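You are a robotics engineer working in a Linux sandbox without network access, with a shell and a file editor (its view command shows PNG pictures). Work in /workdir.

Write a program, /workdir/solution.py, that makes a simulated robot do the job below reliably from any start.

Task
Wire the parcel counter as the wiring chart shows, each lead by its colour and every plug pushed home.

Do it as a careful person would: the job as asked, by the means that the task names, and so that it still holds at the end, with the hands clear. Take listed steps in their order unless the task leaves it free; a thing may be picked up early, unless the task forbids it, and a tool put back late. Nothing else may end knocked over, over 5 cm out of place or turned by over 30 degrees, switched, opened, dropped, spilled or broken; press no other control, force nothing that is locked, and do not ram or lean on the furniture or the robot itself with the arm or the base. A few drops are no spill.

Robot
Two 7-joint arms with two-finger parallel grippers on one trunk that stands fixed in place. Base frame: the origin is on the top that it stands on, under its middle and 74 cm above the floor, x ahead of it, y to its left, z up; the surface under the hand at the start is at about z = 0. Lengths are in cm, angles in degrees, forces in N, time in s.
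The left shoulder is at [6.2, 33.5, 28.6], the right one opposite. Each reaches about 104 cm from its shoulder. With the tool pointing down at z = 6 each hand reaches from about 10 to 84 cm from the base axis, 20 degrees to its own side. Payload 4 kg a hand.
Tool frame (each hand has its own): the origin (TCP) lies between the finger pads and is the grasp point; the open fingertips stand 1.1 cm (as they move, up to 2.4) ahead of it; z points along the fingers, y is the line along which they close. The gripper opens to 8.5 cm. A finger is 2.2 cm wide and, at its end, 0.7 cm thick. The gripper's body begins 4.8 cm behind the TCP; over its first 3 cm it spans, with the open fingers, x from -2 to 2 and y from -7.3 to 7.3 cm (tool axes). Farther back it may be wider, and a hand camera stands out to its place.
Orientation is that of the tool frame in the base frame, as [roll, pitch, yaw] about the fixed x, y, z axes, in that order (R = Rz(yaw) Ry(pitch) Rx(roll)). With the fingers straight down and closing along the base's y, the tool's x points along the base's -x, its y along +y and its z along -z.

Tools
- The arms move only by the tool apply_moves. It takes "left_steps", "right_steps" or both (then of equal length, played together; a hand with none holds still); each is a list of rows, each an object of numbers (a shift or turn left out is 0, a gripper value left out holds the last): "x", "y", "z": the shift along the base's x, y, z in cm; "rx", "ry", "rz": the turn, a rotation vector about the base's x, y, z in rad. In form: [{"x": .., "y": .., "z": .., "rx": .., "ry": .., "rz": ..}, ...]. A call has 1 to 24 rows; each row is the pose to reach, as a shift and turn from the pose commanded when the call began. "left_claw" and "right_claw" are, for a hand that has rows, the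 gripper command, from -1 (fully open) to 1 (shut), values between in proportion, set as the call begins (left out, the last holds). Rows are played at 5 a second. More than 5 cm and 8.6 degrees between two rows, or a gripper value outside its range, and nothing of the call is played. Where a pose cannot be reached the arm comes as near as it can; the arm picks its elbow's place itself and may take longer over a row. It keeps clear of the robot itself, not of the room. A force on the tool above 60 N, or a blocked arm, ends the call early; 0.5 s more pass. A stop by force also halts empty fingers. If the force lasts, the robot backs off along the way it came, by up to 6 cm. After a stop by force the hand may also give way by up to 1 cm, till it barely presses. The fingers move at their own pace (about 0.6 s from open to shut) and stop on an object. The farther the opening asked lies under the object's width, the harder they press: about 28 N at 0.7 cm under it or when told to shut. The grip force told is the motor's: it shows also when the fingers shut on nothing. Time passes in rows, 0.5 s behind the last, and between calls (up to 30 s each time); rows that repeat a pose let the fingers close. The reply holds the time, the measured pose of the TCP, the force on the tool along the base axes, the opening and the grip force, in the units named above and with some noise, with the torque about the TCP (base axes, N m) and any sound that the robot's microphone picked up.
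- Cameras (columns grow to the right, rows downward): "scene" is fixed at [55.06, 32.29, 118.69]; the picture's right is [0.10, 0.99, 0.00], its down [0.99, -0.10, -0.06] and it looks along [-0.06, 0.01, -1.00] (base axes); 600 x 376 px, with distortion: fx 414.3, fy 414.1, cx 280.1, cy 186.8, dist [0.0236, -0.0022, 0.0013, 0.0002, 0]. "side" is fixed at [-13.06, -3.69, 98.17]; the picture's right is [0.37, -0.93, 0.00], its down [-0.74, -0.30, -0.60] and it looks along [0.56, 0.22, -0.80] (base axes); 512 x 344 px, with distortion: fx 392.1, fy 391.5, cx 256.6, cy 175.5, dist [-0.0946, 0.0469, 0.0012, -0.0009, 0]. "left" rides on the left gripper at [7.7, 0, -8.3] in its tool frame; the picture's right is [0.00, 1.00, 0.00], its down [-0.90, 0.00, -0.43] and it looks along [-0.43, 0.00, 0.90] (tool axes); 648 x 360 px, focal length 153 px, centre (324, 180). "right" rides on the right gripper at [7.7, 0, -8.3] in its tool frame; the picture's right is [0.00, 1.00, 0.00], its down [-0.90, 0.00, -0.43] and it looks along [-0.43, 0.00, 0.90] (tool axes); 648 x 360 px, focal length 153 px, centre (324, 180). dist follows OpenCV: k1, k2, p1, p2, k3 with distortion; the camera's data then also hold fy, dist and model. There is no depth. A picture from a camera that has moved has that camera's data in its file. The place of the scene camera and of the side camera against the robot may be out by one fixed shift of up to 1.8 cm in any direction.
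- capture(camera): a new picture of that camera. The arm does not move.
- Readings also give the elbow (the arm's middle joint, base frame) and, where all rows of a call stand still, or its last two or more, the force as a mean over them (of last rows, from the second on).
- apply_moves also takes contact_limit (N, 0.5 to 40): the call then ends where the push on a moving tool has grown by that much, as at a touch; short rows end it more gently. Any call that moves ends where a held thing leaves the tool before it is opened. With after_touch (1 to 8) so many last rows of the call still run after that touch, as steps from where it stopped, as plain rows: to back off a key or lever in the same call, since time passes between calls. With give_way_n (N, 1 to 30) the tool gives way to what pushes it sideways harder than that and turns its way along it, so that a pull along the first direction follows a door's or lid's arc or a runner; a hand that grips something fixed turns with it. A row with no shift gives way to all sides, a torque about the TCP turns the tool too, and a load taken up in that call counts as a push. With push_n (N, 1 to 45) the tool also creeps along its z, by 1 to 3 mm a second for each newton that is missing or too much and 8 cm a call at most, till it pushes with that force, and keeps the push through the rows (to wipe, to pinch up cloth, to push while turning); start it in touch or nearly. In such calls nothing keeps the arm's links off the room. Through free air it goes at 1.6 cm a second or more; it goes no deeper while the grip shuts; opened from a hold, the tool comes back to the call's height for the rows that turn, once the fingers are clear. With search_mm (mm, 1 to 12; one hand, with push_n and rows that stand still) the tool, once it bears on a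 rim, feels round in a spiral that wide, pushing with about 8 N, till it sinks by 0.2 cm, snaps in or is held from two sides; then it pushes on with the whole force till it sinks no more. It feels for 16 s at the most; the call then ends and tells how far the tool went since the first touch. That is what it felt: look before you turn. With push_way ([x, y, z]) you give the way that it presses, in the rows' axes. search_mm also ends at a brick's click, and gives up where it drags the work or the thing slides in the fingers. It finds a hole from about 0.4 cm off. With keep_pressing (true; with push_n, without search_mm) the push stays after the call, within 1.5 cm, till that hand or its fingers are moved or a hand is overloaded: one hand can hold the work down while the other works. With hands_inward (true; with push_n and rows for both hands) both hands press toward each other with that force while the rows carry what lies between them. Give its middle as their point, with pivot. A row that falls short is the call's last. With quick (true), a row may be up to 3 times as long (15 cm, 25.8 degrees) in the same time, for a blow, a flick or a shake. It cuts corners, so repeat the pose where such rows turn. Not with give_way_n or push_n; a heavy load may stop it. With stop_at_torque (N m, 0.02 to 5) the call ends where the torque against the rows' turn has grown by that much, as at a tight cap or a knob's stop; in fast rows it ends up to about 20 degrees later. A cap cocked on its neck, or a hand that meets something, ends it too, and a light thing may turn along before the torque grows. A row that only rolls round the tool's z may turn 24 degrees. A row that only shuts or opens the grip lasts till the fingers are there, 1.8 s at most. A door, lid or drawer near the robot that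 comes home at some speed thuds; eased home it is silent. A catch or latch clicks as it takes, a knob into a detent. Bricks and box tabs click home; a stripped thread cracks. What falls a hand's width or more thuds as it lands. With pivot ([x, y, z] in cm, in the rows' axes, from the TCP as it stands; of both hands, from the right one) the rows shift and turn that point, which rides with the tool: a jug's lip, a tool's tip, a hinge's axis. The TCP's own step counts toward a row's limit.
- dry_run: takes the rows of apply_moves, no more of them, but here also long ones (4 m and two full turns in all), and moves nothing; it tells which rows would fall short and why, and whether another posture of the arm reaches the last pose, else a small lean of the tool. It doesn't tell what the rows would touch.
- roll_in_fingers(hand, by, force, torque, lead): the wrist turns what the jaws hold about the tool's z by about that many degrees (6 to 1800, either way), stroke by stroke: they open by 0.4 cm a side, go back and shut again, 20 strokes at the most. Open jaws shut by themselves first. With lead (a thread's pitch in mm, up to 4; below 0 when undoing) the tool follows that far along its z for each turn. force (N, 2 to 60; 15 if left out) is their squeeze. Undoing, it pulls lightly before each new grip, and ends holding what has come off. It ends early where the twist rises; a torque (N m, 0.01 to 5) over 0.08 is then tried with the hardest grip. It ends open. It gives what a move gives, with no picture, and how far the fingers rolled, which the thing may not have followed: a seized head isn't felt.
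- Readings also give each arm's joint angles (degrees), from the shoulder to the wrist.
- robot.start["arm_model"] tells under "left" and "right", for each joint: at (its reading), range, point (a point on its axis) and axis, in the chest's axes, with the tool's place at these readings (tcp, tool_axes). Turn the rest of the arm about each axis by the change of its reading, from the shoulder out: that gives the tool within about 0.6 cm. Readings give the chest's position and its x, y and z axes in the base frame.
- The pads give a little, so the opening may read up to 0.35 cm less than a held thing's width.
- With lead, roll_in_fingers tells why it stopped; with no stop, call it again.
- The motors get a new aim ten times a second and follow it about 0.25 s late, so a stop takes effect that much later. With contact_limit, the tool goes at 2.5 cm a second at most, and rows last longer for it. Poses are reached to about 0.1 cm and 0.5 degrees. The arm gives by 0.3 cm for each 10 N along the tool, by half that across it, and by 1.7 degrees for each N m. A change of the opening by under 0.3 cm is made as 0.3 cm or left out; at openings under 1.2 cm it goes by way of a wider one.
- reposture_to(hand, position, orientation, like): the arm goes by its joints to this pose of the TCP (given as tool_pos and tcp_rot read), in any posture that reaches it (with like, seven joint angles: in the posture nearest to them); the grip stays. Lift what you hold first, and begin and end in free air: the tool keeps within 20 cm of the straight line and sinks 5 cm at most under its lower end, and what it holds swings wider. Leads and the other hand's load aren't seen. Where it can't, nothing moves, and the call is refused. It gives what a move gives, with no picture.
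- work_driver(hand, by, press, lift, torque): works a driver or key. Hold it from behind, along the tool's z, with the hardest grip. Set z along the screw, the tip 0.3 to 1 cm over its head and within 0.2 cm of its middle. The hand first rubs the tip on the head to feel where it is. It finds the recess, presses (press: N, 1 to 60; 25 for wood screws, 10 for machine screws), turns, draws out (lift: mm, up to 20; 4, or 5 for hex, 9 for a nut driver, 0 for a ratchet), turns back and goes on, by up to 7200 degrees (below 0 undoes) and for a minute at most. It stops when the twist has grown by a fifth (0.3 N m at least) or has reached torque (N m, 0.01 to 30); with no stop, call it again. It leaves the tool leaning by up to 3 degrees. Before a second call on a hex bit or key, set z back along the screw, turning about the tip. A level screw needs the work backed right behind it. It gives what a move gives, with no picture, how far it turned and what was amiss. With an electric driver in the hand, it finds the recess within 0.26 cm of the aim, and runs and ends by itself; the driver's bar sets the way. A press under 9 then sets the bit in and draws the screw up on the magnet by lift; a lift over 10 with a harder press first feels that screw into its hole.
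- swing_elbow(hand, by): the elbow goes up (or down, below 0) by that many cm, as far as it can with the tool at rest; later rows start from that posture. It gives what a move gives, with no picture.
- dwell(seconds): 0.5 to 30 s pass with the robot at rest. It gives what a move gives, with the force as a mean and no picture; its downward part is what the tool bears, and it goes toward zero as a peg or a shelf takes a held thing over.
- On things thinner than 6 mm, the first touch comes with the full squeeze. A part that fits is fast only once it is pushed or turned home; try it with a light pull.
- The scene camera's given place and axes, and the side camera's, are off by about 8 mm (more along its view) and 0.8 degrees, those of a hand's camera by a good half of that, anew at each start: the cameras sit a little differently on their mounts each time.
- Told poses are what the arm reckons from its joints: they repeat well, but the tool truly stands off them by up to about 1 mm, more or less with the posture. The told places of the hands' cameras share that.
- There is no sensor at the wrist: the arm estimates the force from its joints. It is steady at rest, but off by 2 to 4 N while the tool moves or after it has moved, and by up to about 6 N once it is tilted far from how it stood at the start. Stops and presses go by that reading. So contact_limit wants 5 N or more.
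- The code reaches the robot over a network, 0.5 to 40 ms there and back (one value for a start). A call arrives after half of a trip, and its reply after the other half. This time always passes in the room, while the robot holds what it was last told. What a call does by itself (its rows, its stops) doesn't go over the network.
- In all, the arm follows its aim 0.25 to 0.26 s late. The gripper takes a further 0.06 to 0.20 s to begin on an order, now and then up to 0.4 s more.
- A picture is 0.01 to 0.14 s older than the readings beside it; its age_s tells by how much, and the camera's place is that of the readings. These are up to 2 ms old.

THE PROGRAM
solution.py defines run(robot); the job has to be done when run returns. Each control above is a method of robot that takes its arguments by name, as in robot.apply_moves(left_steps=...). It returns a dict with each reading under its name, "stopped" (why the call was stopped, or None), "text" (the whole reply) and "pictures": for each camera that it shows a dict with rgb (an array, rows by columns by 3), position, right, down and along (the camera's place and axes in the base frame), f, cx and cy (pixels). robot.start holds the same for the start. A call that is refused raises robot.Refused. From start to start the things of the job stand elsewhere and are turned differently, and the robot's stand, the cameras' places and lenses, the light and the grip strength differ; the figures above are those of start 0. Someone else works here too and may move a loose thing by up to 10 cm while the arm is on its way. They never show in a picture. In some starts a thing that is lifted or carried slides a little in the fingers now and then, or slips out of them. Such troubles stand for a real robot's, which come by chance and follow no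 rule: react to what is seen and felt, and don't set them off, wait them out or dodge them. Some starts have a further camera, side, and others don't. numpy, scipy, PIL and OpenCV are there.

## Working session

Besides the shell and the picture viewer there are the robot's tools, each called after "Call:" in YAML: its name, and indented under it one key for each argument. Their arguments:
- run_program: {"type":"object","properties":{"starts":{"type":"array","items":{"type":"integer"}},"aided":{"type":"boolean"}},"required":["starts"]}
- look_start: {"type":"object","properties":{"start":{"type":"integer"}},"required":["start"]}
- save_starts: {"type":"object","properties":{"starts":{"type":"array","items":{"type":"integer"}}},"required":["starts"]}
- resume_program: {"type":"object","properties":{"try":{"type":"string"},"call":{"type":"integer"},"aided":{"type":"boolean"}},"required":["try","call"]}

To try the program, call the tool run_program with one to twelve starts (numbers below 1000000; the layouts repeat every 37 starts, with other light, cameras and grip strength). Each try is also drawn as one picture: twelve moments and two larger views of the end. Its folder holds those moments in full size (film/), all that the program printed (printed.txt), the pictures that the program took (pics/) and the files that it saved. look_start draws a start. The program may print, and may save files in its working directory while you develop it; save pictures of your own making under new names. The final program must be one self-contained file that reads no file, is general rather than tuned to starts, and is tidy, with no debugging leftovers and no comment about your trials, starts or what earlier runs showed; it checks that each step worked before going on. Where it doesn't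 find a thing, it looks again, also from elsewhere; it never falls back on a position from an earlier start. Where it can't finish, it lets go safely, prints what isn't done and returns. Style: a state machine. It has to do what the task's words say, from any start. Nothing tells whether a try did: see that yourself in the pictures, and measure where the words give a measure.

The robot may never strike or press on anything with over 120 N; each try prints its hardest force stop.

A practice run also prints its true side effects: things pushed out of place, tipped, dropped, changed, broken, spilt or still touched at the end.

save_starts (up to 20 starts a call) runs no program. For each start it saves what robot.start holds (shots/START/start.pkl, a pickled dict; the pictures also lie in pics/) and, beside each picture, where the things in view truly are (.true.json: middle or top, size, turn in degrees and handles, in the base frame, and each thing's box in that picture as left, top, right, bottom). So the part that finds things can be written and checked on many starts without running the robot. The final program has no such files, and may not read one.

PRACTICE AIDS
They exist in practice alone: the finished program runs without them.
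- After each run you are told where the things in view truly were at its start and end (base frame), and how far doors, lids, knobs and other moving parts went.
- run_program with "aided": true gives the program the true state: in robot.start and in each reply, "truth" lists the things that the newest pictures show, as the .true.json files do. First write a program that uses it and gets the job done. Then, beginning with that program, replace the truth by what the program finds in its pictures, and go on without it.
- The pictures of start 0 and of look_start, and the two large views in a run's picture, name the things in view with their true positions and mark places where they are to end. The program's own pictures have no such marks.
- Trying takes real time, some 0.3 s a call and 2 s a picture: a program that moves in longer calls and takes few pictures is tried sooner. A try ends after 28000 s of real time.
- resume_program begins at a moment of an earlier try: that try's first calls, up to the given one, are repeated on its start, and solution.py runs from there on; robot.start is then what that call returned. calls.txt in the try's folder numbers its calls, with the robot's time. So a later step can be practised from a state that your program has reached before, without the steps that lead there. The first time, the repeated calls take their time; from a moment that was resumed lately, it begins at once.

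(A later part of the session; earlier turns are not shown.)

```bash
cd /workdir && sed -n 300,600p src/4_job.py; cat src/9_dev.py
```

```text
        self.views.append(view)
        sightings = loose_plugs(view, plug.colour, plug.kind, self.filled)
        for seen in sightings + [plug_lying_at(view, plug.colour, plug.kind, centre_of(plug))]:
            if seen.fit > 0.3 and np.linalg.norm(centre_of(seen) - centre_of(plug)) < 1.8:
                self.plug = seen
                return self.plan_grip
        print(f"The {plug.colour} plug is no longer where it was seen.")
        return self.choose_plug

    def plan_grip(self):
        """Find a grip that takes the plug to its socket, or else a way to get it to a better place."""
        plug = self.plug
        anywhere = (-1.6, -2.4, -0.8, -3.1, 0.0)
        cables = cable_heights(self.views, plug, {*dict(GRIPS), *anywhere})
        floors = {along: 0.45 if height else 0.2 for along, height in cables.items()}
        failures = self.tries["grip", self.socket]
        if self.lies_under_loose_lead() and not self.attempt(("put off", self.socket)):
            self.tries[self.socket] += 2
            return self.choose_plug
        spots = self.free_spots(nearby=cables[anywhere[0]] > 0.8)
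        self.spot = level(*spots[0]).moved(x=BODY_LENGTH / 2)
        grips = [grip_pose(plug.pose, along, tilt, floors[along]) for along, tilt in GRIPS
                 if cables[along] < 0.8 or self.tries["shift", self.socket] >= 2]
        if self.keep_off is None and failures < 2 and self.go_to_grip(grips, self.path_to_socket, self.carry_plug):
            return self.grip_plug
        grips = [grip_pose(plug.pose, along + tilt / 45, tilt, floors[along])
                 for along in sorted(anywhere, key=lambda along: min(np.ceil(cables[along]), 2))
                 for tilt in (0, 15, -15, 30, -30)]
        if failures < 3 and self.go_to_grip(grips, self.path_to_desk, self.shift_plug):
            return self.grip_plug
        self.tries["grip", self.socket] = 0
        swerves = np.roll((0, 20, -20, 40, -40, 60, -60), -self.attempt("rake"))
        for turns in ((0, 20, -20), (90, -90, 60, -60)):
            if self.go_over([rake_path(plug, spots[0], *way) for way in product(swerves, (0, 15, 26, 35), turns)]):
                return self.rake_plug
        raise Trouble(f"no way was found to take the {plug.colour} plug")

    def lies_under_loose_lead(self):
        loose = {self.wiring[socket] for socket in SOCKETS if socket not in self.filled} - {self.plug.colour}
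        return bool(loose) and max(cable_heights(self.views, self.plug, [GRIPS[0][0]], loose).values()) > 0.8

    def free_spots(self, nearby):
        """Places on bare desk for the plug, near itself or near its socket; the best first."""
        view, middle = self.views[0], centre_of(self.plug)
        target = middle if nearby else (-9, self.socket.y)
        spots, room = desk_room(view, self.plug, target[1])

        def distance(points):
            return np.linalg.norm(spots[:, None, :2] - np.atleast_2d(points)[:, :2], axis=2).min(1)

        reach = distance(self.arm.shoulder)
        excesses = [reach - 68, 28 - reach, distance(seat_of(self.mate_of(self.socket)).p) - 27,
                    17 - distance(self.cell.counter.inverse().p), spots[:, 0] + 7, 3 - distance(middle)]
        if self.keep_off is not None:
            excesses.append(4.5 - distance(self.keep_off))
        ways = view.project(np.linspace(middle, spots, 60))
        beyond_a_cable = values_at(view.hidden_by_others(self.plug.colour), ways).max(0)
        merit = (np.minimum(room, 3.5) - distance(target) / (5 if nearby else 10) - 1.5 * beyond_a_cable
                 - np.maximum(excesses, 0).sum(0))
        return spots[np.argsort(-merit)]

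    def path_to_socket(self, start):
        return self.path_to(start, in_front_of(self.socket)) + [seat_of(self.socket)]

    def path_to_desk(self, start):
        return self.path_to(start, self.spot)

    def path_to(self, start, goal):
        return carry_path(start, goal, np.sign(self.socket.y - self.mate_of(self.socket).y))

    def go_to_grip(self, grips, path_from, then):
        """Go over the first of these grips with which the plug can follow its path; tells if there is one."""
        self.after_grip = then
        holds = [hold_of(grip, self.plug.pose) for grip in grips]
        return self.go_over([[grip.moved(z=4), grip] + [pose * hold.inverse() for pose in path_from(grip * hold)]
                             for grip, hold in zip(grips, holds)])

    def go_over(self, strokes):
        """Go to where the first stroke that the arm can follow begins; tells whether there is one."""
        strokes = [stroke for stroke in strokes if all(map(hand_is_clear, stroke))]
        plan = self.arm.plan(strokes)
        if plan:
            self.stroke, self.audited = strokes[plan.option], False
            self.arm.begin(plan)
        return bool(plan)

    def rake_plug(self):
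        """Draw the plug over the desk to where it can be gripped."""
        self.arm.set_gap(0.8)
        self.arm.move(self.stroke[1], stride=0.5, contact_limit=9)
        self.arm.move(self.stroke[2], stride=0.7, contact_limit=9)
        self.arm.move(self.stroke[2].moved(z=5), stride=1.5)
        self.tries["rake"] = 0
        return self.next_step

    def grip_plug(self):
        plug = self.plug
        self.attempt(("grip", self.socket))
        self.arm.move(self.stroke[1], stride=0.5, contact_limit=9)
        if self.after_grip == self.shift_plug:
            self.arm.set_gap(plug.kind.width)    # lets cables slip out from between the fingers
        self.arm.set_gap(0)
        self.cell.expect_no_stop()
        if not self.arm.holds_something:
            raise Trouble(f"the fingers missed the {plug.colour} plug")
        self.gripped[self.socket] = self.cell.readings["t"]
        self.hold = hold_of(self.arm.pose, plug.pose)
        on_its_side = abs(self.arm.gap - plug.kind.height) < 0.08 and not plug.kind.round
        if self.after_grip == self.carry_plug and (on_its_side or self.tries["misfit", self.socket] >= 2):
            return self.right_plug
        if self.after_grip != self.shift_plug:
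            view = self.arm.look()
            seen = plug_in_hand(view, plug, view.tool * self.hold)
            too_wide = self.arm.gap - plug.kind.width
            if seen.fit < 0.3 or not -0.12 < too_wide < (0.6 if plug.kind.round else 0.12):
                raise Trouble(f"the {plug.colour} plug sits badly in the fingers (opening {self.arm.gap} cm)")
            self.hold_seen = view.tool.inverse() * seen.pose
            if seen.fit > 0.65:
                self.hold = hold_of(view.tool, believed(view, view.tool * self.hold, seen, 0.3))
        self.tries["grip", self.socket] = self.tries["push"] = 0
        return self.after_grip

    def right_plug(self):
        """Let go of a twisted plug just over the desk, so that its lead turns it the right way up."""
        self.tries["grip", self.socket] = self.tries["misfit", self.socket] = 0
        self.arm.move(self.arm.pose.moved(z=2.5))
        return self.let_go

    def take_along(self, poses, stride=2.0, **options):
        """Move the held plug through these poses of its own."""
        self.arm.move(*[pose * self.hold.inverse() for pose in poses], stride=stride, **options)
        if not self.arm.holds_something:
            raise Trouble("the plug slipped out of the fingers")

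    def shift_plug(self):
        """Take the held plug to where it can be gripped properly."""
        self.attempt(("shift", self.socket))
        self.unchecked.discard(self.socket)
        self.take_along(self.path_to_desk(self.arm.pose * self.hold)[:-1])
        return self.lay_down

    def lay_down(self):
        """Lower the held plug to the desk."""
        tool = self.arm.pose
        lowest = min(tool.apply(HAND)[:, 2].min(), (tool * self.hold).apply(body_corners(self.plug.kind))[:, 2].min())
        self.hold = None
        self.arm.play(steps_along([tool, tool.moved(z=min(0.15 - lowest, 0))], 0.6)[:24], contact_limit=6)
        return self.let_go

    def let_go(self):
        self.hold = None
        self.arm.set_gap(self.socket.kind.width + JAW_PLAY)
        tool = self.arm.pose
        clear = tool.moved(z=2) * Pose((0, 0, -3.5))
        self.arm.move(tool.moved(z=2), clear, stride=1.5, rest=1)
        return self.next_step

    # plugging it in

    def carry_plug(self):
        self.take_along(self.path_to_socket(self.arm.pose * self.hold)[:-1], rest=1)
        return self.aim_plug

    def aim_plug(self):
        """See how the plug now sits in the fingers and where exactly the socket is, and line them up."""
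        plug, socket, view = self.plug, self.socket, self.arm.look()
        expected = view.tool * self.hold_seen
        seen = plug_in_hand(view, plug, expected)
        if seen.fit < 0.3:
            return self.shift_plug
        slide = expected.inverse() * believed(view, expected, seen, 0.12 if seen.fit > 0.65 else 0.25)
        self.hold, self.hold_seen = self.hold * slide, self.hold_seen * slide
        point, score = SocketMatch(view, socket, 0.8).best_near(seat_of(socket).p, 0.5)
        self.seat = seat_of(socket)
        if score > 0.5:
            self.seat = self.seat.moved(y=point[1] - socket.y)
            self.hold = self.hold.moved(y=(view.tool.inverse() * seen.pose).p[1] - self.hold.p[1])
        if not hand_is_clear(self.seat.moved(x=-0.1) * self.hold.inverse()):
            return self.shift_plug
        self.unchecked.add(socket)
        self.take_along([self.seat.moved(x=-plug.kind.nose - back) for back in (1.1, 0.5)], 0.4)
        return self.feel_for_socket if self.attempt("push") else self.push_plug

    def feel_for_socket(self):
        """The nose has missed the socket before: let the tool feel where it is."""
        self.arm.play([self.arm.pose] * 4, push_n=8, search_mm=4, push_way=self.cell.counter.R[:, 0].tolist())
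        self.seat = level(0, *(self.arm.pose * self.hold).apply((self.plug.kind.nose, 0, 0))[1:])
        return self.judge_push if self.cell.heard("snap", "click") else self.push_plug

    def push_plug(self):
        """Ease the nose in, then push straight on, harder each time."""
        aim = self.cell.counter.inverse() * self.arm.aim
        lag = (aim.p - self.arm.pose.p) / 2
        start, home = aim.moved(*lag), (self.seat * self.hold.inverse()).moved(*lag)
        for depth, stride in ((0.3 - self.plug.kind.nose, 0.06), (0.7, 0.2), (1.3, 0.2), (1.9, 0.2)):
            end = home.moved(x=depth)
            force_left = float(PUSH_FORCE - ARM_STIFFNESS * max(start.p[0] - self.arm.pose.p[0], 0))
            if end.p[0] > start.p[0] and force_left >= 5:
                steps = steps_along([start, end], stride)[:24]
                self.arm.play(steps, contact_limit=force_left)
                if self.cell.heard("snap", "click") or self.cell.readings["stopped"] or not self.arm.holds_something:
                    break
                start = steps[-1]
        return self.judge_push

    def judge_push(self):
        if self.cell.heard("snap", "click"):
            self.snapped.add(self.socket)
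            return self.let_go
        print(f"No snap at {self.socket.name}.")
        entered = (self.arm.pose * self.hold).p[0] > 0.5 - self.plug.kind.nose
        return self.let_go if entered or not self.arm.holds_something else self.draw_back

    def draw_back(self):
        """Draw a plug that has not found its socket back, to try again."""
        front = in_front_of(self.socket) * self.hold.inverse()
        self.arm.play([self.arm.pose] * 2)
        self.arm.play(steps_along([self.arm.pose, front], 0.25) + [front], contact_limit=10)
        if self.cell.readings["stopped"] or not self.arm.holds_something:
            return self.let_go
        if self.tries["push"] < 2:
            return self.aim_plug
        self.attempt(("misfit", self.socket))
        return self.shift_plug

    def check_socket(self):
        """See whether the socket has its plug, and whether that is home."""
        socket, self.plug = self.socket, None
        first_depth = self.filled.pop(socket, None)
        least_depth = -HOME_WITHIN if first_depth is None else min(first_depth, 0.05) - STAYS_WITHIN
        most_skew = MOST_SKEW * np.clip(self.tries["push again", socket], 1, 2)
        pushed_enough = socket in self.snapped or self.tries["push again", socket] >= 2
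        for x, z, near_enough in ((-1.5, 10.5, 2), (-4, 9, 0)):
            poses = [tool_at(x - tilt / 20, socket.y, z, 0, tilt) for tilt in (8, 0, 20, 36)]
            there = np.linalg.norm(self.arm.pose.p - poses[0].p) < near_enough
            if there or self.arm.visit(poses, socket.kind.width + JAW_PLAY):
                plug = self.plug = plug_in_socket(self.arm.look(), self.wiring[socket], socket) or self.plug
                if plug and pushed_enough and plug.pose.p[0] > least_depth and abs(plug.pose.heading) < most_skew:
                    self.filled[socket] = plug.pose.p[0] if first_depth is None else first_depth
                    break
        self.unchecked.discard(socket)
        if socket in self.filled:
            return self.next_step
        print(f"The plug of {socket.name} is not home.")
        self.snapped.discard(socket)
        if not self.plug:
            self.tries["push again", socket] = 0
        return self.grip_in_socket if self.plug and self.attempt(socket) < TRIES_PER_SOCKET else self.next_step

    def grip_in_socket(self):
        """Go to take hold of a plug that hangs in its socket, to push it home."""
        self.attempt(("push again", self.socket))
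        self.unchecked.add(self.socket)
        self.seat = seat_of(self.socket)
        self.spot = level(-7, self.socket.y, self.plug.kind.height / 2)
        grips = [grip_pose(self.plug.pose, along, tilt, SOCKET_HEIGHT - 0.8) for along, tilt in GRIPS]
        if not self.go_to_grip(grips, lambda start: [self.seat], self.push_plug):
            raise Trouble(f"no grip was found for the plug in {self.socket.name}")
        return self.grip_plug

    # ending, well or not

    def audit(self):
        """With all leads laid, see once more that each plug is still home."""
        if self.audited:
            return self.finish
        self.unchecked, self.audited = set(self.filled), True
        return self.next_step

    def recover(self):
        """After trouble: put down what is held, get clear and go on."""
        if self.hold and self.arm.holds_something:
            return self.lay_down
        return self.let_go if self.hold or self.socket and self.arm.pose.p[2] < 7 else self.next_step

    def finish(self):
        if self.hold:
            self.lay_down()
            self.let_go()
        self.arm.visit(self.arm.free_air_near(tool_at(-8, 0, 0)) + self.arm.free_air_near(self.arm.pose))
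        return None


def run(robot):
    Job(robot).run()


# ---- development recorder
import pickle as _pk, time as _tm, traceback as _tb, sys as _sys, io as _io
class _Rec:
    def __init__(s, robot):
        s._r=robot; s.start=robot.start; s.Refused=robot.Refused; s.log=[]; s.job=None; s.state=None
    def __getattr__(s, name):
        def f(**k):
            e=dict(name=name,args=k,state=s.state); s.log.append(e)
            j=s.job
            e['job']=dict(side=j.arm.side,counter=(j.cell.counter.p,j.cell.counter.R),mount=(j.arm.mount.p,j.arm.mount.R),
                hold=j.hold and (j.hold.p,j.hold.R),socket=j.socket and SOCKETS.index(j.socket),filled=[SOCKETS.index(x) for x in j.filled],
                plug=j.plug and (j.plug.pose.p,j.plug.pose.R),seat=j.seat and j.seat.p,mounts=[a.calibrated and (a.mount.p,a.mount.R) for a in j.cell.arms])
            try: r=getattr(s._r,name)(**k)
            except s.Refused as x: e['refused']=str(x); raise
            e['reply']={a:b for a,b in r.items() if a!='pictures'}
            e['reply']['pictures']={c:{a:b for a,b in p.items() if a!='rgb'} for c,p in r['pictures'].items()}
            return r
        return f
_RESUME=None
def run(robot):
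    rec=_Rec(robot); job=Job(rec); rec.job=job; t0=_tm.time(); notes=[]
    def note(*a): notes.append('[%d] '%len(rec.log)+' '.join(map(str,a)))
    globals()['print']=note
    import functools
    for n in [n for n,f in vars(Job).items() if callable(f) and f.__code__.co_argcount==1 and n not in('run','__init__','arm_for')]:
        def wrap(f,n=n):
            @functools.wraps(f)
            def g():
                old=rec.state; rec.state=n
                if n in('shift_plug','rake_plug','right_plug'): note('~'+n,SOCKETS.index(job.socket),'aside'*(job.keep_off is not None))
                try: return f()
                finally: rec.state=old
            return g
        setattr(job,n,wrap(getattr(job,n)))
    if _RESUME: _RESUME(job)
    try: job.run()
    except Exception: note(_tb.format_exc()[-900:])
    finally:
        st={a:b for a,b in robot.start.items() if a!='pictures'}
        st['pictures']={c:{a:b for a,b in p.items() if a!='rgb'} for c,p in robot.start['pictures'].items()}
        _pk.dump(dict(start=st,log=rec.log,notes=notes),open('log.pkl','wb'))
        _sys.stdout.write('%d notes; %s (%.0f s real)\n'%(len(notes),notes[-1][-300:],_tm.time()-t0))
```

```bash
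cd /workdir && cat src/2_vision.py
```

```text
# ---------------------------------------------------------------- pictures

def chroma(rgb):
    """Red against green and yellow against blue, as shares of the brightness."""
    r, g, b = np.moveaxis(np.asarray(rgb, np.float32) + 4, -1, 0)
    return np.stack([r - g, (r + g) / 2 - b], -1) / (r + g + b)[..., None]


def told_camera(picture):
    axes = np.column_stack([picture["right"], picture["down"], picture["along"]])
    return Pose(picture["position"], Rotation.from_matrix(axes).as_matrix())


def values_at(image, pixels):
    return map_coordinates(image, [pixels[..., 1], pixels[..., 0]], order=1)


class View:
    """A picture with its camera's pose and, for a hand's camera, the tool's pose and opening."""

    def __init__(self, picture, camera, tool=None, gap=FULL_GAP):
        self.rgb = np.asarray(picture["rgb"], np.float32)
        self.camera, self.tool, self.gap = camera, tool, gap
        self.focal = np.array([picture["f"], picture.get("fy", picture["f"])])
        self.centre = np.array([picture["cx"], picture["cy"]]) - 0.5
        self.distortion = picture.get("dist")
        self.shares = {}

    def project(self, points):
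        local = (np.asarray(points, float) - self.camera.p) @ self.camera.R
        flat = local[..., :2] / np.maximum(local[..., 2:], 1e-3)
        if self.distortion is not None:
            r2 = np.minimum((flat ** 2).sum(-1, keepdims=True), 1.5)
            flat = flat * (1 + self.distortion[0] * r2 + self.distortion[1] * r2 ** 2)
        return flat * self.focal + self.centre

    def sight_lines(self, points):
        """Unit directions to the points, in the camera's axes."""
        local = (points - self.camera.p) @ self.camera.R
        return local / np.linalg.norm(local, axis=-1, keepdims=True)

    def rectify(self, image, grid):
        """What the image shows at a two-dimensional grid of points."""
        pixels = np.clip(self.project(grid), -9, 9999).astype(np.float32)
        return cv2.remap(np.asarray(image, np.float32), pixels, None, cv2.INTER_LINEAR)

    def blank(self, image, corners):
        """Set to 0 what the convex body with these corners covers in the image."""
        pixels = np.clip(self.project(corners.reshape(-1, 3)), -9999, 9999).round().astype(np.int32)
        cv2.fillConvexPoly(image, cv2.convexHull(pixels), 0)

    def unhidden(self, margin=0.3):
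        """1 where the picture shows the room and 0 where it shows the gripper."""
        mask = np.ones(self.rgb.shape[:2], np.float32)
        if self.tool is None:
            return mask
        half, tip = self.gap / 2, FINGERTIP - 1.3 * (self.gap / FULL_GAP) ** 2
        parts = [lattice((-2.2, 2.2 + margin), (-7.5, 7.5), (-4.6 + margin, -7.5))]
        for side in (1, -1):
            xs = (-PAD_HALF - margin, PAD_HALF + margin)
            inner = side * (half - margin)
            parts.append(lattice(xs, (inner, side * (half + 1.0 + margin)), (tip + margin, tip - 4)))
            parts.append(lattice(np.multiply(xs, 1.4), (inner, side * (half + 3.5)), (tip - 3.8, -7)))
        for corners in parts:
            self.blank(mask, self.tool.apply(corners))
        return mask

    def share(self, colour):
        """For each pixel, how much of this colour it has rather than any other, from 0 to 1."""
        if not self.shares:
            some = self.rgb[::3, ::3].reshape(-1, 3)
            red, yellow = chroma(some).T
            desk = some[(yellow > 0.1) & (red > 0) & (red < 0.25)]
            gain = WOOD / np.maximum(np.median(desk, 0), 1) if len(desk) > 200 else np.ones(3)
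            tints = chroma(cv2.GaussianBlur(self.rgb, (0, 0), 0.6) * gain)
            for name, tint in TINTS.items():
                ways = [(other, np.subtract(tint, other)) for other in TINTS.values() if other != tint]
                parts = [(tints - other) @ (way / (way @ way)) for other, way in ways]
                self.shares[name] = np.clip(np.min(parts, 0), 0, 1).astype(np.float32)
        return self.shares[colour]

    def leads(self, colours=LEAD_TINTS):
        """Over 1 where the picture shows a lead of one of these colours."""
        return np.max([self.share(colour) / CABLE_SHARES[colour] for colour in colours], 0)

    def hidden_by_others(self, colour):
        """1 on and right beside the leads that do not have this colour."""
        return cv2.dilate((self.leads(set(LEAD_TINTS) - {colour}) > 1.4).astype(np.float32), np.ones((5, 5)))


# ---------------------------------------------------------------- finding the counter

def shade_maps(rgb):
    """How well each pixel passes for wood, or for a white, grey or black casing."""
    r, g, b = np.moveaxis(cv2.GaussianBlur(rgb, (0, 0), 1) + 2, -1, 0)
    warmth, redness, light = np.log(r / b), np.log(r / g), np.log(r + g + b)
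    wood = ramp(warmth, 0.25, 0.5) * ramp(redness, 0, 0.12) * ramp(redness, 0.7, 0.5)
    light -= np.median(light[wood > 0.5] if (wood > 0.5).any() else light)
    plain = ramp(warmth, 0.35, 0.15)
    return {"wood": wood, "white": plain * ramp(light, 0.1, 0.5), "black": plain * ramp(light, -0.2, -0.6),
            "grey": plain * ramp(light, -0.7, -0.4) * ramp(light, 0.6, 0.3)}


def find_counter(views):
    """The counter's rough pose in the views' frame, by its pattern of shades; None if unclear."""
    span = np.arange(-150, 151)
    shades = [shade_maps(view.rgb) for view in views]
    masks = [view.unhidden() for view in views]
    plans = {}
    for shade, height in {patch[:2] for patch in DEVICES + BARE_DESK}:
        grid = lattice(span, span, height)
        votes = sum(view.rectify(maps[shade] * mask, grid) for view, maps, mask in zip(views, shades, masks))
        voters = sum(view.rectify(mask, grid) for view, mask in zip(views, masks))
        plans[shade, height] = (votes + 0.05) / (voters + 0.3)
    weights = np.array([1.0] * len(DEVICES) + [0.5] * len(BARE_DESK))
    found = []
    for heading in range(-180, 180, 2):
        grid = level(0, 0, 0, heading).apply(lattice(span, span, 0))
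        cells = (grid[..., 1::-1] - span[0]).astype(np.float32)
        rotated = {key: cv2.remap(plan, cells, None, cv2.INTER_LINEAR) for key, plan in plans.items()}
        score = 0
        for (shade, height, x0, x1, y0, y1), weight in zip(DEVICES + BARE_DESK, weights / weights.sum()):
            mean = cv2.blur(rotated[shade, height], (y1 - y0 + 1, x1 - x0 + 1), anchor=(0, 0))
            score = score + weight * np.log(np.roll(mean, (-x0, -y0), (0, 1)) + 0.05)
        found.append((np.exp(score.max()), heading, grid.reshape(-1, 3)[score.argmax()]))
    best, heading, place = max(found, key=lambda entry: entry[0])
    rival = max(score for score, other, _ in found if abs((other - heading + 180) % 360 - 180) > 25)
    return level(*place, heading) if best > max(0.5, 1.15 * rival) else None


def matched_sight_lines(views, y):
    """Spots of the desk and the devices' tops found in two views: [(i, j, lines in i, lines in j)]."""
    cell, patch, matches = 0.1, (21, 21), []
    for height, near, far in ((0.3, -30, 0), (5.7, -2, 14)):
        grid = lattice(np.arange(near, far, cell), np.arange(y - 32, y + 32, cell), height)
        images, masks = [], []
        for view in views:
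            seen = (view.rectify(view.unhidden(1.2), grid) > 0.99).astype(np.float32)
            light = view.rectify(np.log(view.rgb.mean(2) + 8), grid)
            around = cv2.GaussianBlur(light * seen, (0, 0), 5) / (cv2.GaussianBlur(seen, (0, 0), 5) + 1e-3)
            detail = (cv2.GaussianBlur(light, (0, 0), 1) - around) * seen
            images.append(np.clip(128 + 150 * detail, 0, 255).astype(np.uint8))
            masks.append(cv2.erode(seen.astype(np.uint8), np.ones((25, 25)), borderValue=0))
        for i in range(1, len(views)):
            spots = cv2.goodFeaturesToTrack(images[i], 120, 0.03, 10, mask=masks[i], blockSize=11)
            for j in range(0 if spots is None else i):
                twins, tracked, _ = cv2.calcOpticalFlowPyrLK(images[i], images[j], spots, None,
                                                             winSize=patch, maxLevel=2)
                usable = (tracked[:, 0] > 0) & (values_at(masks[j], twins[:, 0]) > 0)
                pairs = [(a, b) for a, b in zip(spots[usable, 0].tolist(), twins[usable, 0].tolist())
                         if cv2.matchTemplate(cv2.getRectSubPix(images[i], patch, a),
                                              cv2.getRectSubPix(images[j], patch, b),
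                                              cv2.TM_CCOEFF_NORMED)[0, 0] > 0.9]
                if pairs:
                    points = grid[0, 0] + cell * np.array(pairs) @ [[0, 1, 0], [1, 0, 0]]
                    matches.append((i, j, views[i].sight_lines(points[:, 0]), views[j].sight_lines(points[:, 1])))
    return matches


def mount_error(views, y):
    """The shift and turn of a hand's camera that makes its views agree; None if they tell too little."""
    matches = matched_sight_lines(views, y)
    if not matches:
        return None

    def misses(numbers):
        cameras = [view.camera * small_pose(numbers) for view in views]
        parts = []
        for i, j, lines_i, lines_j in matches:
            a, b = lines_i @ cameras[i].R.T, lines_j @ cameras[j].R.T
            base = cameras[j].p - cameras[i].p
            across_a, across_b = np.cross(base, a), np.cross(base, b)
            parts.append((across_a * b).sum(1) / np.sqrt((across_a ** 2 + across_b ** 2).sum(1) + 1e-6))
        return views[0].focal[0] * np.concatenate(parts)

    numbers = np.zeros(6)
    for tolerance in (3, 1, 0.3):
        numbers = least_squares(misses, numbers, loss="cauchy", f_scale=tolerance,
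                                x_scale=[1, 1, 1, 0.03, 0.03, 0.03]).x
    agreeing = np.abs(misses(numbers)) < 0.7
    sound = agreeing.sum() > 120 and agreeing.mean() > 0.6 and np.linalg.norm(numbers[:3]) < 2.5
    return small_pose(numbers) if sound else None


class SocketMatch:
    """How much the devices' front looks like one socket, in one view, around its expected place."""
    CELL = 0.05

    def __init__(self, view, socket, reach):
        self.view, self.socket = view, socket
        width, height = socket.kind.hole
        half_y, half_z = round((width / 2 + 0.35) / self.CELL), round((height / 2 + 0.3) / self.CELL)
        y, z = np.mgrid[-half_y:half_y + 1, -half_z:half_z + 1] * self.CELL
        outside = (np.hypot(y, z) - width / 2 if socket.kind.round
                   else np.maximum(abs(y) - width / 2, abs(z) - height / 2))
        pattern = -1 / (1 + np.exp(outside / 0.04))
        if socket.rimmed:
            pattern = 0.45 * pattern + np.exp(-0.5 * ((outside - 0.06) / 0.075) ** 2)
        self.cells = round(reach / self.CELL)
        grid = seat_of(socket).p + self.CELL * lattice(0, np.arange(-self.cells - half_y, self.cells + half_y + 1),
                                                       np.arange(-self.cells - half_z, self.cells + half_z + 1))
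        front = view.rectify(np.sqrt(view.rgb.mean(2)), grid)
        seen = view.rectify(view.unhidden(), grid)[half_y:-half_y, half_z:-half_z]
        self.scores = cv2.matchTemplate(front, pattern.astype(np.float32), cv2.TM_CCOEFF_NORMED) * seen

    def at(self, points):
        """The score of the socket being at each of these points."""
        eye = self.view.camera.p
        on_front = eye + (points - eye) * (eye[0] / (eye[0] - points[..., :1]))
        cells = (on_front - seat_of(self.socket).p) / self.CELL + self.cells
        return values_at(self.scores, cells[..., :0:-1])

    def best_near(self, point, reach):
        """The best matching point that lies beside, over or under this one, and its score."""
        span = np.arange(-reach, reach, 0.02)
        points = point + lattice(0, span, span).reshape(-1, 3)
        scores = self.at(points)
        close = np.linalg.norm(points - points[scores.argmax()], axis=1) < 0.25
        weights = close * np.maximum(scores - 0.85 * scores.max(), 1e-9)
        return weights @ points / weights.sum(), scores.max()


def counter_error(views):
    """The counter's true pose in the frame of its rough one, from its sockets; None if too few show."""
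    matches = [SocketMatch(view, socket, 6) for view in views for socket in SOCKETS
               if abs(view.camera.p[1] - socket.y) < 14]
    middle = np.array([0, np.mean([match.socket.y for match in matches]), 0])
    shifts = lattice(np.arange(-3.5, 3.5, 0.07), np.arange(-3.5, 3.5, 0.07), 0).reshape(-1, 3)

    def placed(numbers):
        return level(*(middle + numbers[:3]), numbers[3]) * Pose(-middle)

    def best_at(heading):
        frame = placed(np.array([0, 0, 0, heading]))
        total = sum(match.at(frame.apply(seat_of(match.socket).p) + shifts) for match in matches)
        return total.max(), np.append(shifts[total.argmax()], heading)

    numbers = max(map(best_at, np.arange(-6, 6, 0.2)), key=lambda entry: entry[0])[1]
    sightings = []
    for match in matches:
        point, score = match.best_near(placed(numbers).apply(seat_of(match.socket).p), 0.35)
        if score > 0.55:
            sightings.append((match.view, match.socket, match.view.project(point)))
    if len({socket for _, socket, _ in sightings}) < 5:
        return None

    def misses(guess):
        frame = placed(guess)
        return np.append([view.project(frame.apply(seat_of(socket).p)) - pixel
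                          for view, socket, pixel in sightings], 3 * guess[2])

    fit = least_squares(misses, numbers, loss="soft_l1", f_scale=0.4)
    return placed(fit.x * (1, 1, 0, 1)) if np.median(np.abs(fit.fun)) < 0.7 else None


def chart_colours(view):
    """The lead colour of each socket, read off the chart's row of plugs; None if it can't be read."""
    colours = list(LEAD_TINTS)
    grid = lattice(30, np.arange(40, -40, -0.1), np.arange(5, 50, 0.2))
    shares = np.array([view.rectify(view.share(colour), grid).T for colour in colours])
    readings = Counter()
    for line in np.moveaxis(shares, 1, 0):
        edges = np.flatnonzero(np.diff(line.max(0) > 0.45, prepend=False, append=False))
        marks = tuple(colours[(line[:, a:b] ** 2).sum(1).argmax()]
                      for a, b in zip(edges[::2], edges[1::2]) if b - a > 3)
        leads = Counter((colour, socket.kind) for colour, socket in zip(marks, SOCKETS))
        if len(marks) == len(SOCKETS) and len(set(marks)) == len(leads) and set(leads.values()) == {2}:
            readings[marks] += 1
    if not readings or max(readings.values()) < 3:
        return None
    return dict(zip(SOCKETS, max(readings, key=readings.get)))


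# ---------------------------------------------------------------- finding plugs

Plug = namedtuple("Plug", "colour kind pose fit")

# How far a plug may be from its guessed pose: along its own axes (cm) and about them (rad).
ON_DESK = (1, 1, 0.003, 0.003, 0.003, 0.5)
IN_HAND = (0.5, 0.1, 0.5, 0.003, 0.1, 0.003)
IN_SOCKET = (0.5, 0.2, 0.01, 0.003, 0.01, 0.05)


def body_corners(kind):
    """Points whose convex hull is a plug's body."""
    if kind.round:
        around = np.linspace(0, 2 * np.pi, 24, endpoint=False)
        rings = ((0, 0.41), (-0.15, 0.5), (0.2 - BODY_LENGTH, 0.5), (-BODY_LENGTH, 0.39))
        return np.array([(x, kind.width * r * np.cos(a), kind.width * r * np.sin(a))
                         for x, r in rings for a in around])
    half = np.array([BODY_LENGTH, kind.width, kind.height]) / 2
    return np.array([(half - bevel) * signs for signs in product((1, -1), repeat=3)
                     for bevel in 0.07 * (1 - np.eye(3))]) - (half[0], 0, 0)


def outline(view, kind, pose):
    """Points on a plug body's outline (in its frame), off its boot, with their normals in the picture."""
    corners = body_corners(kind)
    pixels = view.project(pose.apply(corners))
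    hull = cv2.convexHull(pixels.astype(np.float32), returnPoints=False)[:, 0]
    points, normals = [], []
    for a, b in zip(hull, np.roll(hull, -1)):
        side = pixels[b] - pixels[a]
        count = min(round(np.linalg.norm(side)), 60)
        for part in (np.arange(count) + 0.5) / max(count, 1):
            points.append(corners[a] + part * (corners[b] - corners[a]))
            normals.append((side[1], -side[0]) / np.linalg.norm(side))
    points, normals = np.reshape(points, (-1, 3)), np.reshape(normals, (-1, 2))
    boot = pose.apply(lattice(-BODY_LENGTH - np.linspace(0, 1.4, 12), 0, 0))
    scale = view.focal[0] / max((boot[0] - view.camera.p) @ view.camera.R[:, 2], 1)
    to_boot = np.linalg.norm(view.project(pose.apply(points))[:, None] - view.project(boot), axis=2).min(1)
    keep = to_boot > 0.36 * scale + 1.5
    behind, _, above = level(*pose.p, pose.heading + 180).inverse().apply(view.camera.p)
    if above < 0.5 * behind:    # seen so flatly, the top shows glare in place of its colour
        keep &= points[:, 0] < 0.3 - BODY_LENGTH
    return points[keep], normals[keep]


def colour_edges(view, colour, pixels, normals, reach, exact):
    """Where the colour ends along each normal, and whether it ends within reach at all."""
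    along = np.arange(-reach, reach + 0.01, 0.25)
    lines = pixels[:, None] + along[:, None] * normals[:, None]
    cover = values_at(view.share(colour), lines)
    if exact:
        ends_here = (cover[:, :4].mean(1) > 0.5) & (cover[:, -4:].mean(1) < 0.5)
        hues = np.stack([values_at(view.rgb[..., channel], lines) for channel in range(3)], -1)
        hues -= hues.mean(-1, keepdims=True)
        hues -= hues[:, -4:].mean(1, keepdims=True)
        inside = hues[:, :4].mean(1, keepdims=True)
        cover = ends_here[:, None] * (hues * inside).sum(-1) / ((inside ** 2).sum(-1) + 1e-6)
    falls = (cover[:, :-1] >= 0.5) & (cover[:, 1:] < 0.5)
    index = np.where(falls, np.abs(along[:-1]), np.inf).argmin(1)
    before, after = (cover[np.arange(len(index)), index + step] for step in (0, 1))
    offsets = along[index] + 0.25 * (before - 0.5) / np.maximum(before - after, 1e-6)
    shaded_rim = 0.2
    return pixels + (offsets[:, None] + shaded_rim) * normals, falls.any(1)


def fit_plug(view, colour, kind, guess, freedom):
    """The plug near the guessed pose whose outline fits the picture; its fit is the share that does."""
    middle = Pose((-BODY_LENGTH / 2, 0, 0))
    numbers, fit, hidden = np.zeros(6), 0.0, view.hidden_by_others(colour)

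    def posed(values):
        return guess * middle * small_pose(values) * middle.inverse()

    for reach, exact in ((7, False), (4, False), (2.5, True), (2.5, True)):
        points, normals = outline(view, kind, posed(numbers))
        pixels = view.project(posed(numbers).apply(points))
        edges, found = colour_edges(view, colour, pixels, normals, reach, exact)
        visible = values_at(hidden, pixels) < 0.5
        found &= visible
        if found.sum() < 8:
            return Plug(colour, kind, guess, 0.0)

        def misses(values):
            miss = ((view.project(posed(values).apply(points)) - edges) * normals).sum(1)[found] * 6 / reach
            return np.append(np.sign(miss) * np.sqrt(np.log1p(miss ** 2)), values / freedom)

        result = least_squares(misses, numbers, x_scale=np.minimum(freedom, 0.2), ftol=1e-4)
        numbers, fit = result.x, (np.abs(result.fun[:-6]) < 1.2).sum() / max(visible.sum(), 0.7 * len(found))
    return Plug(colour, kind, posed(numbers), fit)


def plug_lying_at(view, colour, kind, place):
    """The plug that lies on the desk about this place, whichever way it points."""
    share = view.share(colour)
    middle = np.array([BODY_LENGTH / 2, 0, 0])
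    core = 0.8 * (body_corners(kind)[::4 if kind.round else 3] + middle)
    places = lattice(*(value + np.arange(-0.9, 1, 0.3) for value in place[:2]), kind.height / 2).reshape(-1, 3)
    headings = np.arange(0, 180, 7.5)
    soft = cv2.GaussianBlur(share, (0, 0), 1.2)
    filled = np.array([values_at(soft, view.project(places[:, None] + level(0, 0, 0, heading).apply(core))).mean(1)
                       for heading in headings])
    turn, spot = np.unravel_index(filled.argmax(), filled.shape)
    plug = fit_plug(view, colour, kind, level(*places[spot], headings[turn]) * Pose(middle), ON_DESK)
    metal = view.share("plain")
    nose = lattice(np.linspace(0.3, 0.9, 5), (-0.12, 0.12), 0)
    tails = np.array([level(0.8, 0, -0.1, bend).apply(lattice(np.linspace(-0.4, 2.2, 12), 0, 0))
                      for bend in range(-45, 46, 9)])

    def nosiness(end):
        cable = values_at(share, view.project(end.apply(tails))).mean(1).max()
        return values_at(metal, view.project(end.apply(nose))).mean() - 2 * cable

    nose_end = max((plug.pose, plug.pose * level(-BODY_LENGTH, 0, 0, 180)), key=nosiness)
    return fit_plug(view, colour, kind, nose_end, ON_DESK)


def loose_plugs(view, colour, kind, filled_sockets):
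    """The plugs of this colour that lie on the desk, the best fitting first."""
    cell = 0.15
    share = view.share(colour) * view.unhidden()
    for socket in filled_sockets:
        view.blank(share, seat_of(socket).apply(lattice((0.6, -3.4), (-1.1, 1.1), (-0.9, 0.9))))
    x, y, height = view.camera.p
    grid = lattice(np.arange(x - 20, 0, cell), y + np.arange(-1.3, 1.3, cell / height) * height, kind.height / 2)
    own = (view.rectify(share, grid) > 0.5).astype(np.float32)
    hidden = view.rectify(view.hidden_by_others(colour), grid)
    solid = cv2.GaussianBlur(np.maximum(own, 0.4 * hidden), (0, 0), 0.55 / cell)
    plugs = []
    for _ in range(6):
        if solid.max() < 0.6:
            break
        place = grid.reshape(-1, 3)[solid.argmax()]
        solid[np.linalg.norm(grid - place, axis=2) < 1.7] = 0
        plug = plug_lying_at(view, colour, kind, place)
        on_desk = plug.pose.apply((kind.nose, 0, 0))[0] < 0.6
        new = all(np.linalg.norm(centre_of(plug) - centre_of(other)) > 1.2 for other in plugs)
        if plug.fit > 0.5 and on_desk and new:
            plugs.append(plug)
    return sorted(plugs, key=lambda plug: -plug.fit)


def plug_in_hand(view, plug, expected):
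    """The held plug as seen near its expected pose, also if it has tipped between the fingers."""
    guesses = [expected * Pose((-BODY_LENGTH / 2, 0, 0), turned("y", tip)) * Pose((BODY_LENGTH / 2, 0, 0))
               for tip in (0, 20, -20)]
    straight, *tipped = (fit_plug(view, plug.colour, plug.kind, guess, IN_HAND) for guess in guesses)
    return max(straight, *tipped, key=lambda one: one.fit + 0.2 * (one is straight))


def plug_in_socket(view, colour, socket):
    """The plug that is wholly or partly in this socket, or None."""
    guesses = [seat_of(socket).moved(x=-out) for out in (0, socket.kind.nose - 0.2)]
    plug = max((fit_plug(view, colour, socket.kind, guess, IN_SOCKET) for guess in guesses), key=lambda one: one.fit)
    return plug if plug.fit > 0.5 and -socket.kind.nose - 0.7 < plug.pose.p[0] < 0.8 else None


def centre_of(plug):
    return plug.pose.apply((-BODY_LENGTH / 2, 0, 0))


def rests_on(view, plug, colour):
    """Whether a plug lies on or against a cable of this colour, rather than under it or apart from it."""
    def most_within(margin):
        across = np.linspace(-1, 1, 12) * (plug.kind.width / 2 + margin)
        patch = lattice(np.linspace(-BODY_LENGTH - 2 * margin, -0.3, 20), across, 0)
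        return values_at(view.leads([colour]), view.project(plug.pose.apply(patch))).max()
    return most_within(0.7) > 1.2 > most_within(-0.3)


def desk_room(view, plug, y):
    """Spots on the desk about this place along the row, and how far each is from any lead but the plug."""
    cell, middle = 0.25, centre_of(plug)
    grid = lattice(np.arange(-28, -2, cell), y + np.arange(-20, 20, cell), middle[2])
    taken = (view.rectify(cv2.dilate(view.leads(), None), grid) > 1) | (view.rectify(view.unhidden(), grid) < 1)
    bare = np.pad(~taken | (np.linalg.norm(grid - middle, axis=2) < 2), 1).astype(np.uint8)
    room = cell * cv2.distanceTransform(bare, cv2.DIST_L2, 5)[1:-1, 1:-1]
    return grid[::4, ::4].reshape(-1, 3), room[::4, ::4].ravel()


def cable_heights(views, plug, places, colours=LEAD_TINTS):
    """For each place along a plug, the height of a cable that is in the fingers' way there; 0 if none is.

    The last view has to show the cable, and no other view may show that there is none.
    """
    heights = np.arange(0.2, 3.5, 0.3)
    lengthwise = np.arange(min(places) - 1.2, max(places) + 1.21, 0.1)
    half = plug.kind.width / 2 + 1.25
    on_desk = level(*plug.pose.p[:2], 0, plug.pose.heading)
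    cells = on_desk.apply(lattice(lengthwise, np.arange(-half, half, 0.1), heights))
    boot = lattice((-BODY_LENGTH, -BODY_LENGTH - 2), (-0.4, 0.4), (-0.3, 0.3))
    nose = lattice((0, plug.kind.nose), *np.outer(plug.kind.hole, (-0.5, 0.5)))
    taken = True
    for view in views:
        known = view.unhidden()
        for part in (body_corners(plug.kind), boot, nose):
            view.blank(known, plug.pose.apply(part))
        pixels = view.project(cells)
        seen = values_at(cv2.erode(known, np.ones((5, 5))), pixels) > 0.9
        taken = taken & ((values_at(view.leads(colours), pixels) > 1) | ~seen)
    counts = {place: (taken & seen)[np.abs(lengthwise - place) < 1.2].sum((0, 1)) for place in places}
    return {place: heights[count >= 0.7 * count.max()].mean() if count.max() > 10 else 0.0
            for place, count in counts.items()}
```

```bash
cd /workdir && cat mock.py mf.py mall.sh t37.py ed.py
```

```text
import core,pickle,json,glob,time,sys,os,traceback
from core import *
np.set_printoptions(precision=2,suppress=True,linewidth=190)
KIND=dict(yellow=DATA,red=POWER,green=DATA,blue=LAN,orange=LAN)
NAMES=dict(y='yellow',r='red',g='green',b='blue',o='orange')
real_find=core.find_counter
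def layout(s):
    f=f'shots/{s}/layout.pkl'
    d=pickle.load(open(f'shots/{s}/start.pkl','rb'))
    if not os.path.exists(f):
        C=real_find([View(p,told_camera(p)) for p in d['pictures'].values()]);P=[]
        for g in glob.glob(f'shots/{s}/pics/*.true.json'):
            for t in json.load(open(g))['things']:
                if t['name'].endswith(' plug'):
                    col=t['name'].split()[0];k=KIND[col];p=level(*t['centre'],t['yaw']+90)*Pose(((3.6+k.nose)/2-k.nose,0,0))
                    if all(np.linalg.norm(p.p-q[1])>.5 for q in P):P.append((col,p.p,p.R))
        pickle.dump(((C.p,C.R),P),open(f,'wb'))
    C,P=pickle.load(open(f,'rb'))
    return d,Pose(*C),[[c,Pose(p,R)] for c,p,R in P]
class Mock:
    class Refused(Exception):pass
    def __init__(s,n):
        s.start,s.C,s.plugs=layout(n);s.r=dict(s.start);s.cell=Cell(s);s.arms={a.side:a for a in s.cell.arms};s.held={};s.t=0;s.n=Counter();s.ev=[];s.home=set();s.worst=[1,'']
        for i,c in enumerate(KIND):
            have=[p for k,p in s.plugs if k==c]
            if not have: have=[s.C*level(-10,34-17*i,KIND[c].height/2)];s.plugs.append([c,have[0]]);s.ev.append('synth')
            if len(have)==1:s.plugs.append([c,have[0]*Pose((0,-5.5,0))]);s.ev.append('synth')
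    def set(s,side,q):
        pts,_,R=s.arms[side].forward(q);s.r=dict(s.r);s.r[side+'_joint angles']=q[0].tolist();s.r[side+'_tool_pos']=pts[0,-1].tolist();s.r[side+'_tcp_rot']=Rotation.from_matrix(R[0]).as_euler('xyz',degrees=True).tolist();s.cell.readings=s.r
        if side in s.held:i,h=s.held[side];s.plugs[i][1]=s.arms[side].pose*h
    def apply_moves(s,**k):
        s.n['move']+=1;side='left' if 'left_steps' in k else 'right';a=s.arms[side];p0=a.pose;rows=k[side+'_steps'];s.r['text']='';s.r['stopped']=None
        if not 1<=len(rows)<=24: raise s.Refused('rows %d'%len(rows))
        if side+'_claw' in k:
            g=(1-k[side+'_claw'])*8.5/2
            if g>.5:s.held.pop(side,None)
            else:
                for i,(c,p) in enumerate(s.plugs):
                    if np.linalg.norm(p.apply((-1.5,0,0))-p0.apply((0,0,2)))<2.2:s.held[side]=(i,p0.inverse()*p);g=KIND[c].width
            s.r[side+'_finger_gap']=g
        last=p0
        for r in rows:
            p=Pose(p0.p+(r['x'],r['y'],r['z']),Rotation.from_rotvec((r['rx'],r['ry'],r['rz'])).as_matrix()@p0.R)
            d,w=last.way_to(p);last=p
            if np.linalg.norm(d)>5 or np.linalg.norm(w)>.15:raise s.Refused('long row')
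            q,ok=a.solve(a.posture,p,5);lo,hi=a.model['range'].T
            if (q<lo).any() or (q>hi).any():w='LIM%s@'%(np.flatnonzero((q<lo)|(q>hi))+1)+'>'.join('%s'%f.name[:7] for f in traceback.extract_stack()[3:-2]);s.ev+=[w]*(s.ev[-1:]!=[w]);q=np.clip(q,lo,hi)
            o=a.pose;s.set(side,q);s.t+=.2
            if abs(s.r[side+'_finger_gap']-.8)<.01 and o.p[2]<3.5 and abs(a.pose.p[2]-o.p[2])<.05:
                for pl in s.plugs:
                    if np.linalg.norm(pl[1].apply((-1.4,0,0))-o.apply((0,0,2.4)))<4:pl[1]=pl[1].moved(*(a.pose.p-o.p)[:2]);s.ev+=['raked']*(s.ev[-1]!='raked')
            if side in s.held and k.get('contact_limit',0)>20 and (s.C.inverse()*s.plugs[s.held[side][0]][1]).p[0]>0:s.r['text']='heard: snap';s.home.add(s.held[side][0]);s.r['stopped']='x';break
        s.t+=.5;return s.r
    def reposture_to(s,hand,position,orientation,like):
        s.n['rep']+=1;q,ok=s.arms[hand].solve(np.array([like]),Pose(position,turned('xyz',orientation)),9);s.set(hand,q);s.t+=2;return s.r
    def dry_run(s,**k):s.n['dry']+=1;return dict(text='')
    def capture(s,camera):
        s.n['pic']+=1;c=s.arms[camera].pose*CAMERA_MOUNT
        return dict(pictures={camera:dict(rgb=np.tile(WOOD,(360,648,1)),position=c.p,right=c.R[:,0],down=c.R[:,1],along=c.R[:,2],f=153,cx=324,cy=180)})
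def test(n,verbose=False):
    m=Mock(n);Ci=m.C.inverse()
    core.find_counter=lambda v:m.C;core.mount_error=lambda *a:Pose();core.counter_error=lambda v:(m.ev.append('sv%d'%len(v)),Pose())[1]
    core.chart_colours=lambda v:dict(zip(SOCKETS,[NAMES[c] for c in 'yrgyrgbboo']))
    def vis(v,p):
        px=v.project(p.p);return 0<px[0]<647 and 0<px[1]<359 and abs(p.p[1]-v.camera.p[1])<1.2*v.camera.p[2]
    core.loose_plugs=lambda v,c,k,f:[Plug(c,k,Ci*p,1) for i,(cc,p) in enumerate(m.plugs) if cc==c and i not in m.home and vis(v,Ci*p) and values_at(v.unhidden(),v.project((Ci*p).apply((-1.4,0,0)))[None])[0]>0]
    def fp(v,c,k,g,f):
        p=min([Ci*p for cc,p in m.plugs if cc==c],key=lambda p:np.linalg.norm(p.p-g.p));return Plug(c,k,p,float(np.linalg.norm(p.p-g.p)<1))
    core.fit_plug=fp
    core.View.share=lambda s,c:np.zeros((360,648),np.float32)
    core.print=lambda *a:m.ev.append(' '.join(map(str,a)))
    if not hasattr(Arm,'_begin'):Arm._begin=Arm.begin
    def begin(a,plan,gap=None):
        st=[f.name for f in traceback.extract_stack() if f.name in vars(Job) or f.name=='park'][-1]
        if verbose or plan.ease<.5 or plan.postures or (st=='go_over' and plan.option):m.ev.append('%s:%s%s o%d e%.2f%s'%(a.side[0].upper(),st[:6],SOCKETS.index(job.socket) if job.socket else '',plan.option,plan.ease,'*'*bool(plan.postures)))
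        a._begin(plan,gap)
    Arm.begin=begin
    t0=time.time();job=Job(m)
    try:job.run()
    except Exception:m.ev.append(traceback.format_exc()[-700:])
    print(n,m.C.p[:2].round(),round(m.C.heading),dict(m.n),'t%.0f cpu%.0f'%(m.t,time.time()-t0),' | '.join(m.ev)[:None if verbose else 900],flush=True)
if __name__=='__main__':
    for n in sys.argv[1:]:test(int(n.strip('v')),'v' in n)
import sys,re
for l in sys.stdin:
    h,_,r=l.strip().partition(' cpu');ev=r.partition(' ')[2].split(' | ')
    o=' | '.join(dict.fromkeys(e for e in ev if not re.search(r'o\d+ e(1.00|0.[3-9])',e) and e not in('synth','Every plug is home.','sv6')))[:400]
    if o or r.count('*')>7:print(h.split()[0],'rep',r.count('*'),o)
cd /workdir;(python3 mock.py $(seq 0 18) > m1.txt & python3 mock.py $(seq 19 36) > m2.txt; wait); cat m1.txt m2.txt | python3 mf.py
import pickle,glob,numpy as np
G={}
for f in glob.glob('shots/*/start.pkl'):
    n=int(f.split('/')[1]);s=pickle.load(open(f,'rb'))
    for side in('right','left'):
        k=(side,)+tuple((np.array(s[side+'_tool_pos'])/4).round()*4)+tuple((np.array(s[side+'_elbow'])/5).round()*5)
        G.setdefault(k,[]).append(n)
for k in sorted(G):print(k[0],[int(x) for x in k[1:]],len(G[k]),' '.join('%d(%d)'%(n,n%37) for n in sorted(G[k])[:9]))
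def sub(f,a,b):
    f='/workdir/src/'+{1:'1_base',2:'2_vision',3:'3_arm',4:'4_job',9:'9_dev'}[f]+'.py';s=open(f).read()
    assert s.count(a)==1,(s.count(a),a);open(f,'w').write(s.replace(a,b))
def span(f,a,z,b):
    f='/workdir/src/'+{1:'1_base',2:'2_vision',3:'3_arm',4:'4_job',9:'9_dev'}[f]+'.py';s=open(f).read()
    assert s.count(a)==1,(s.count(a),a);i=s.index(a);j=s.index(z,i+1);open(f,'w').write(s[:i]+b+s[j:])
```

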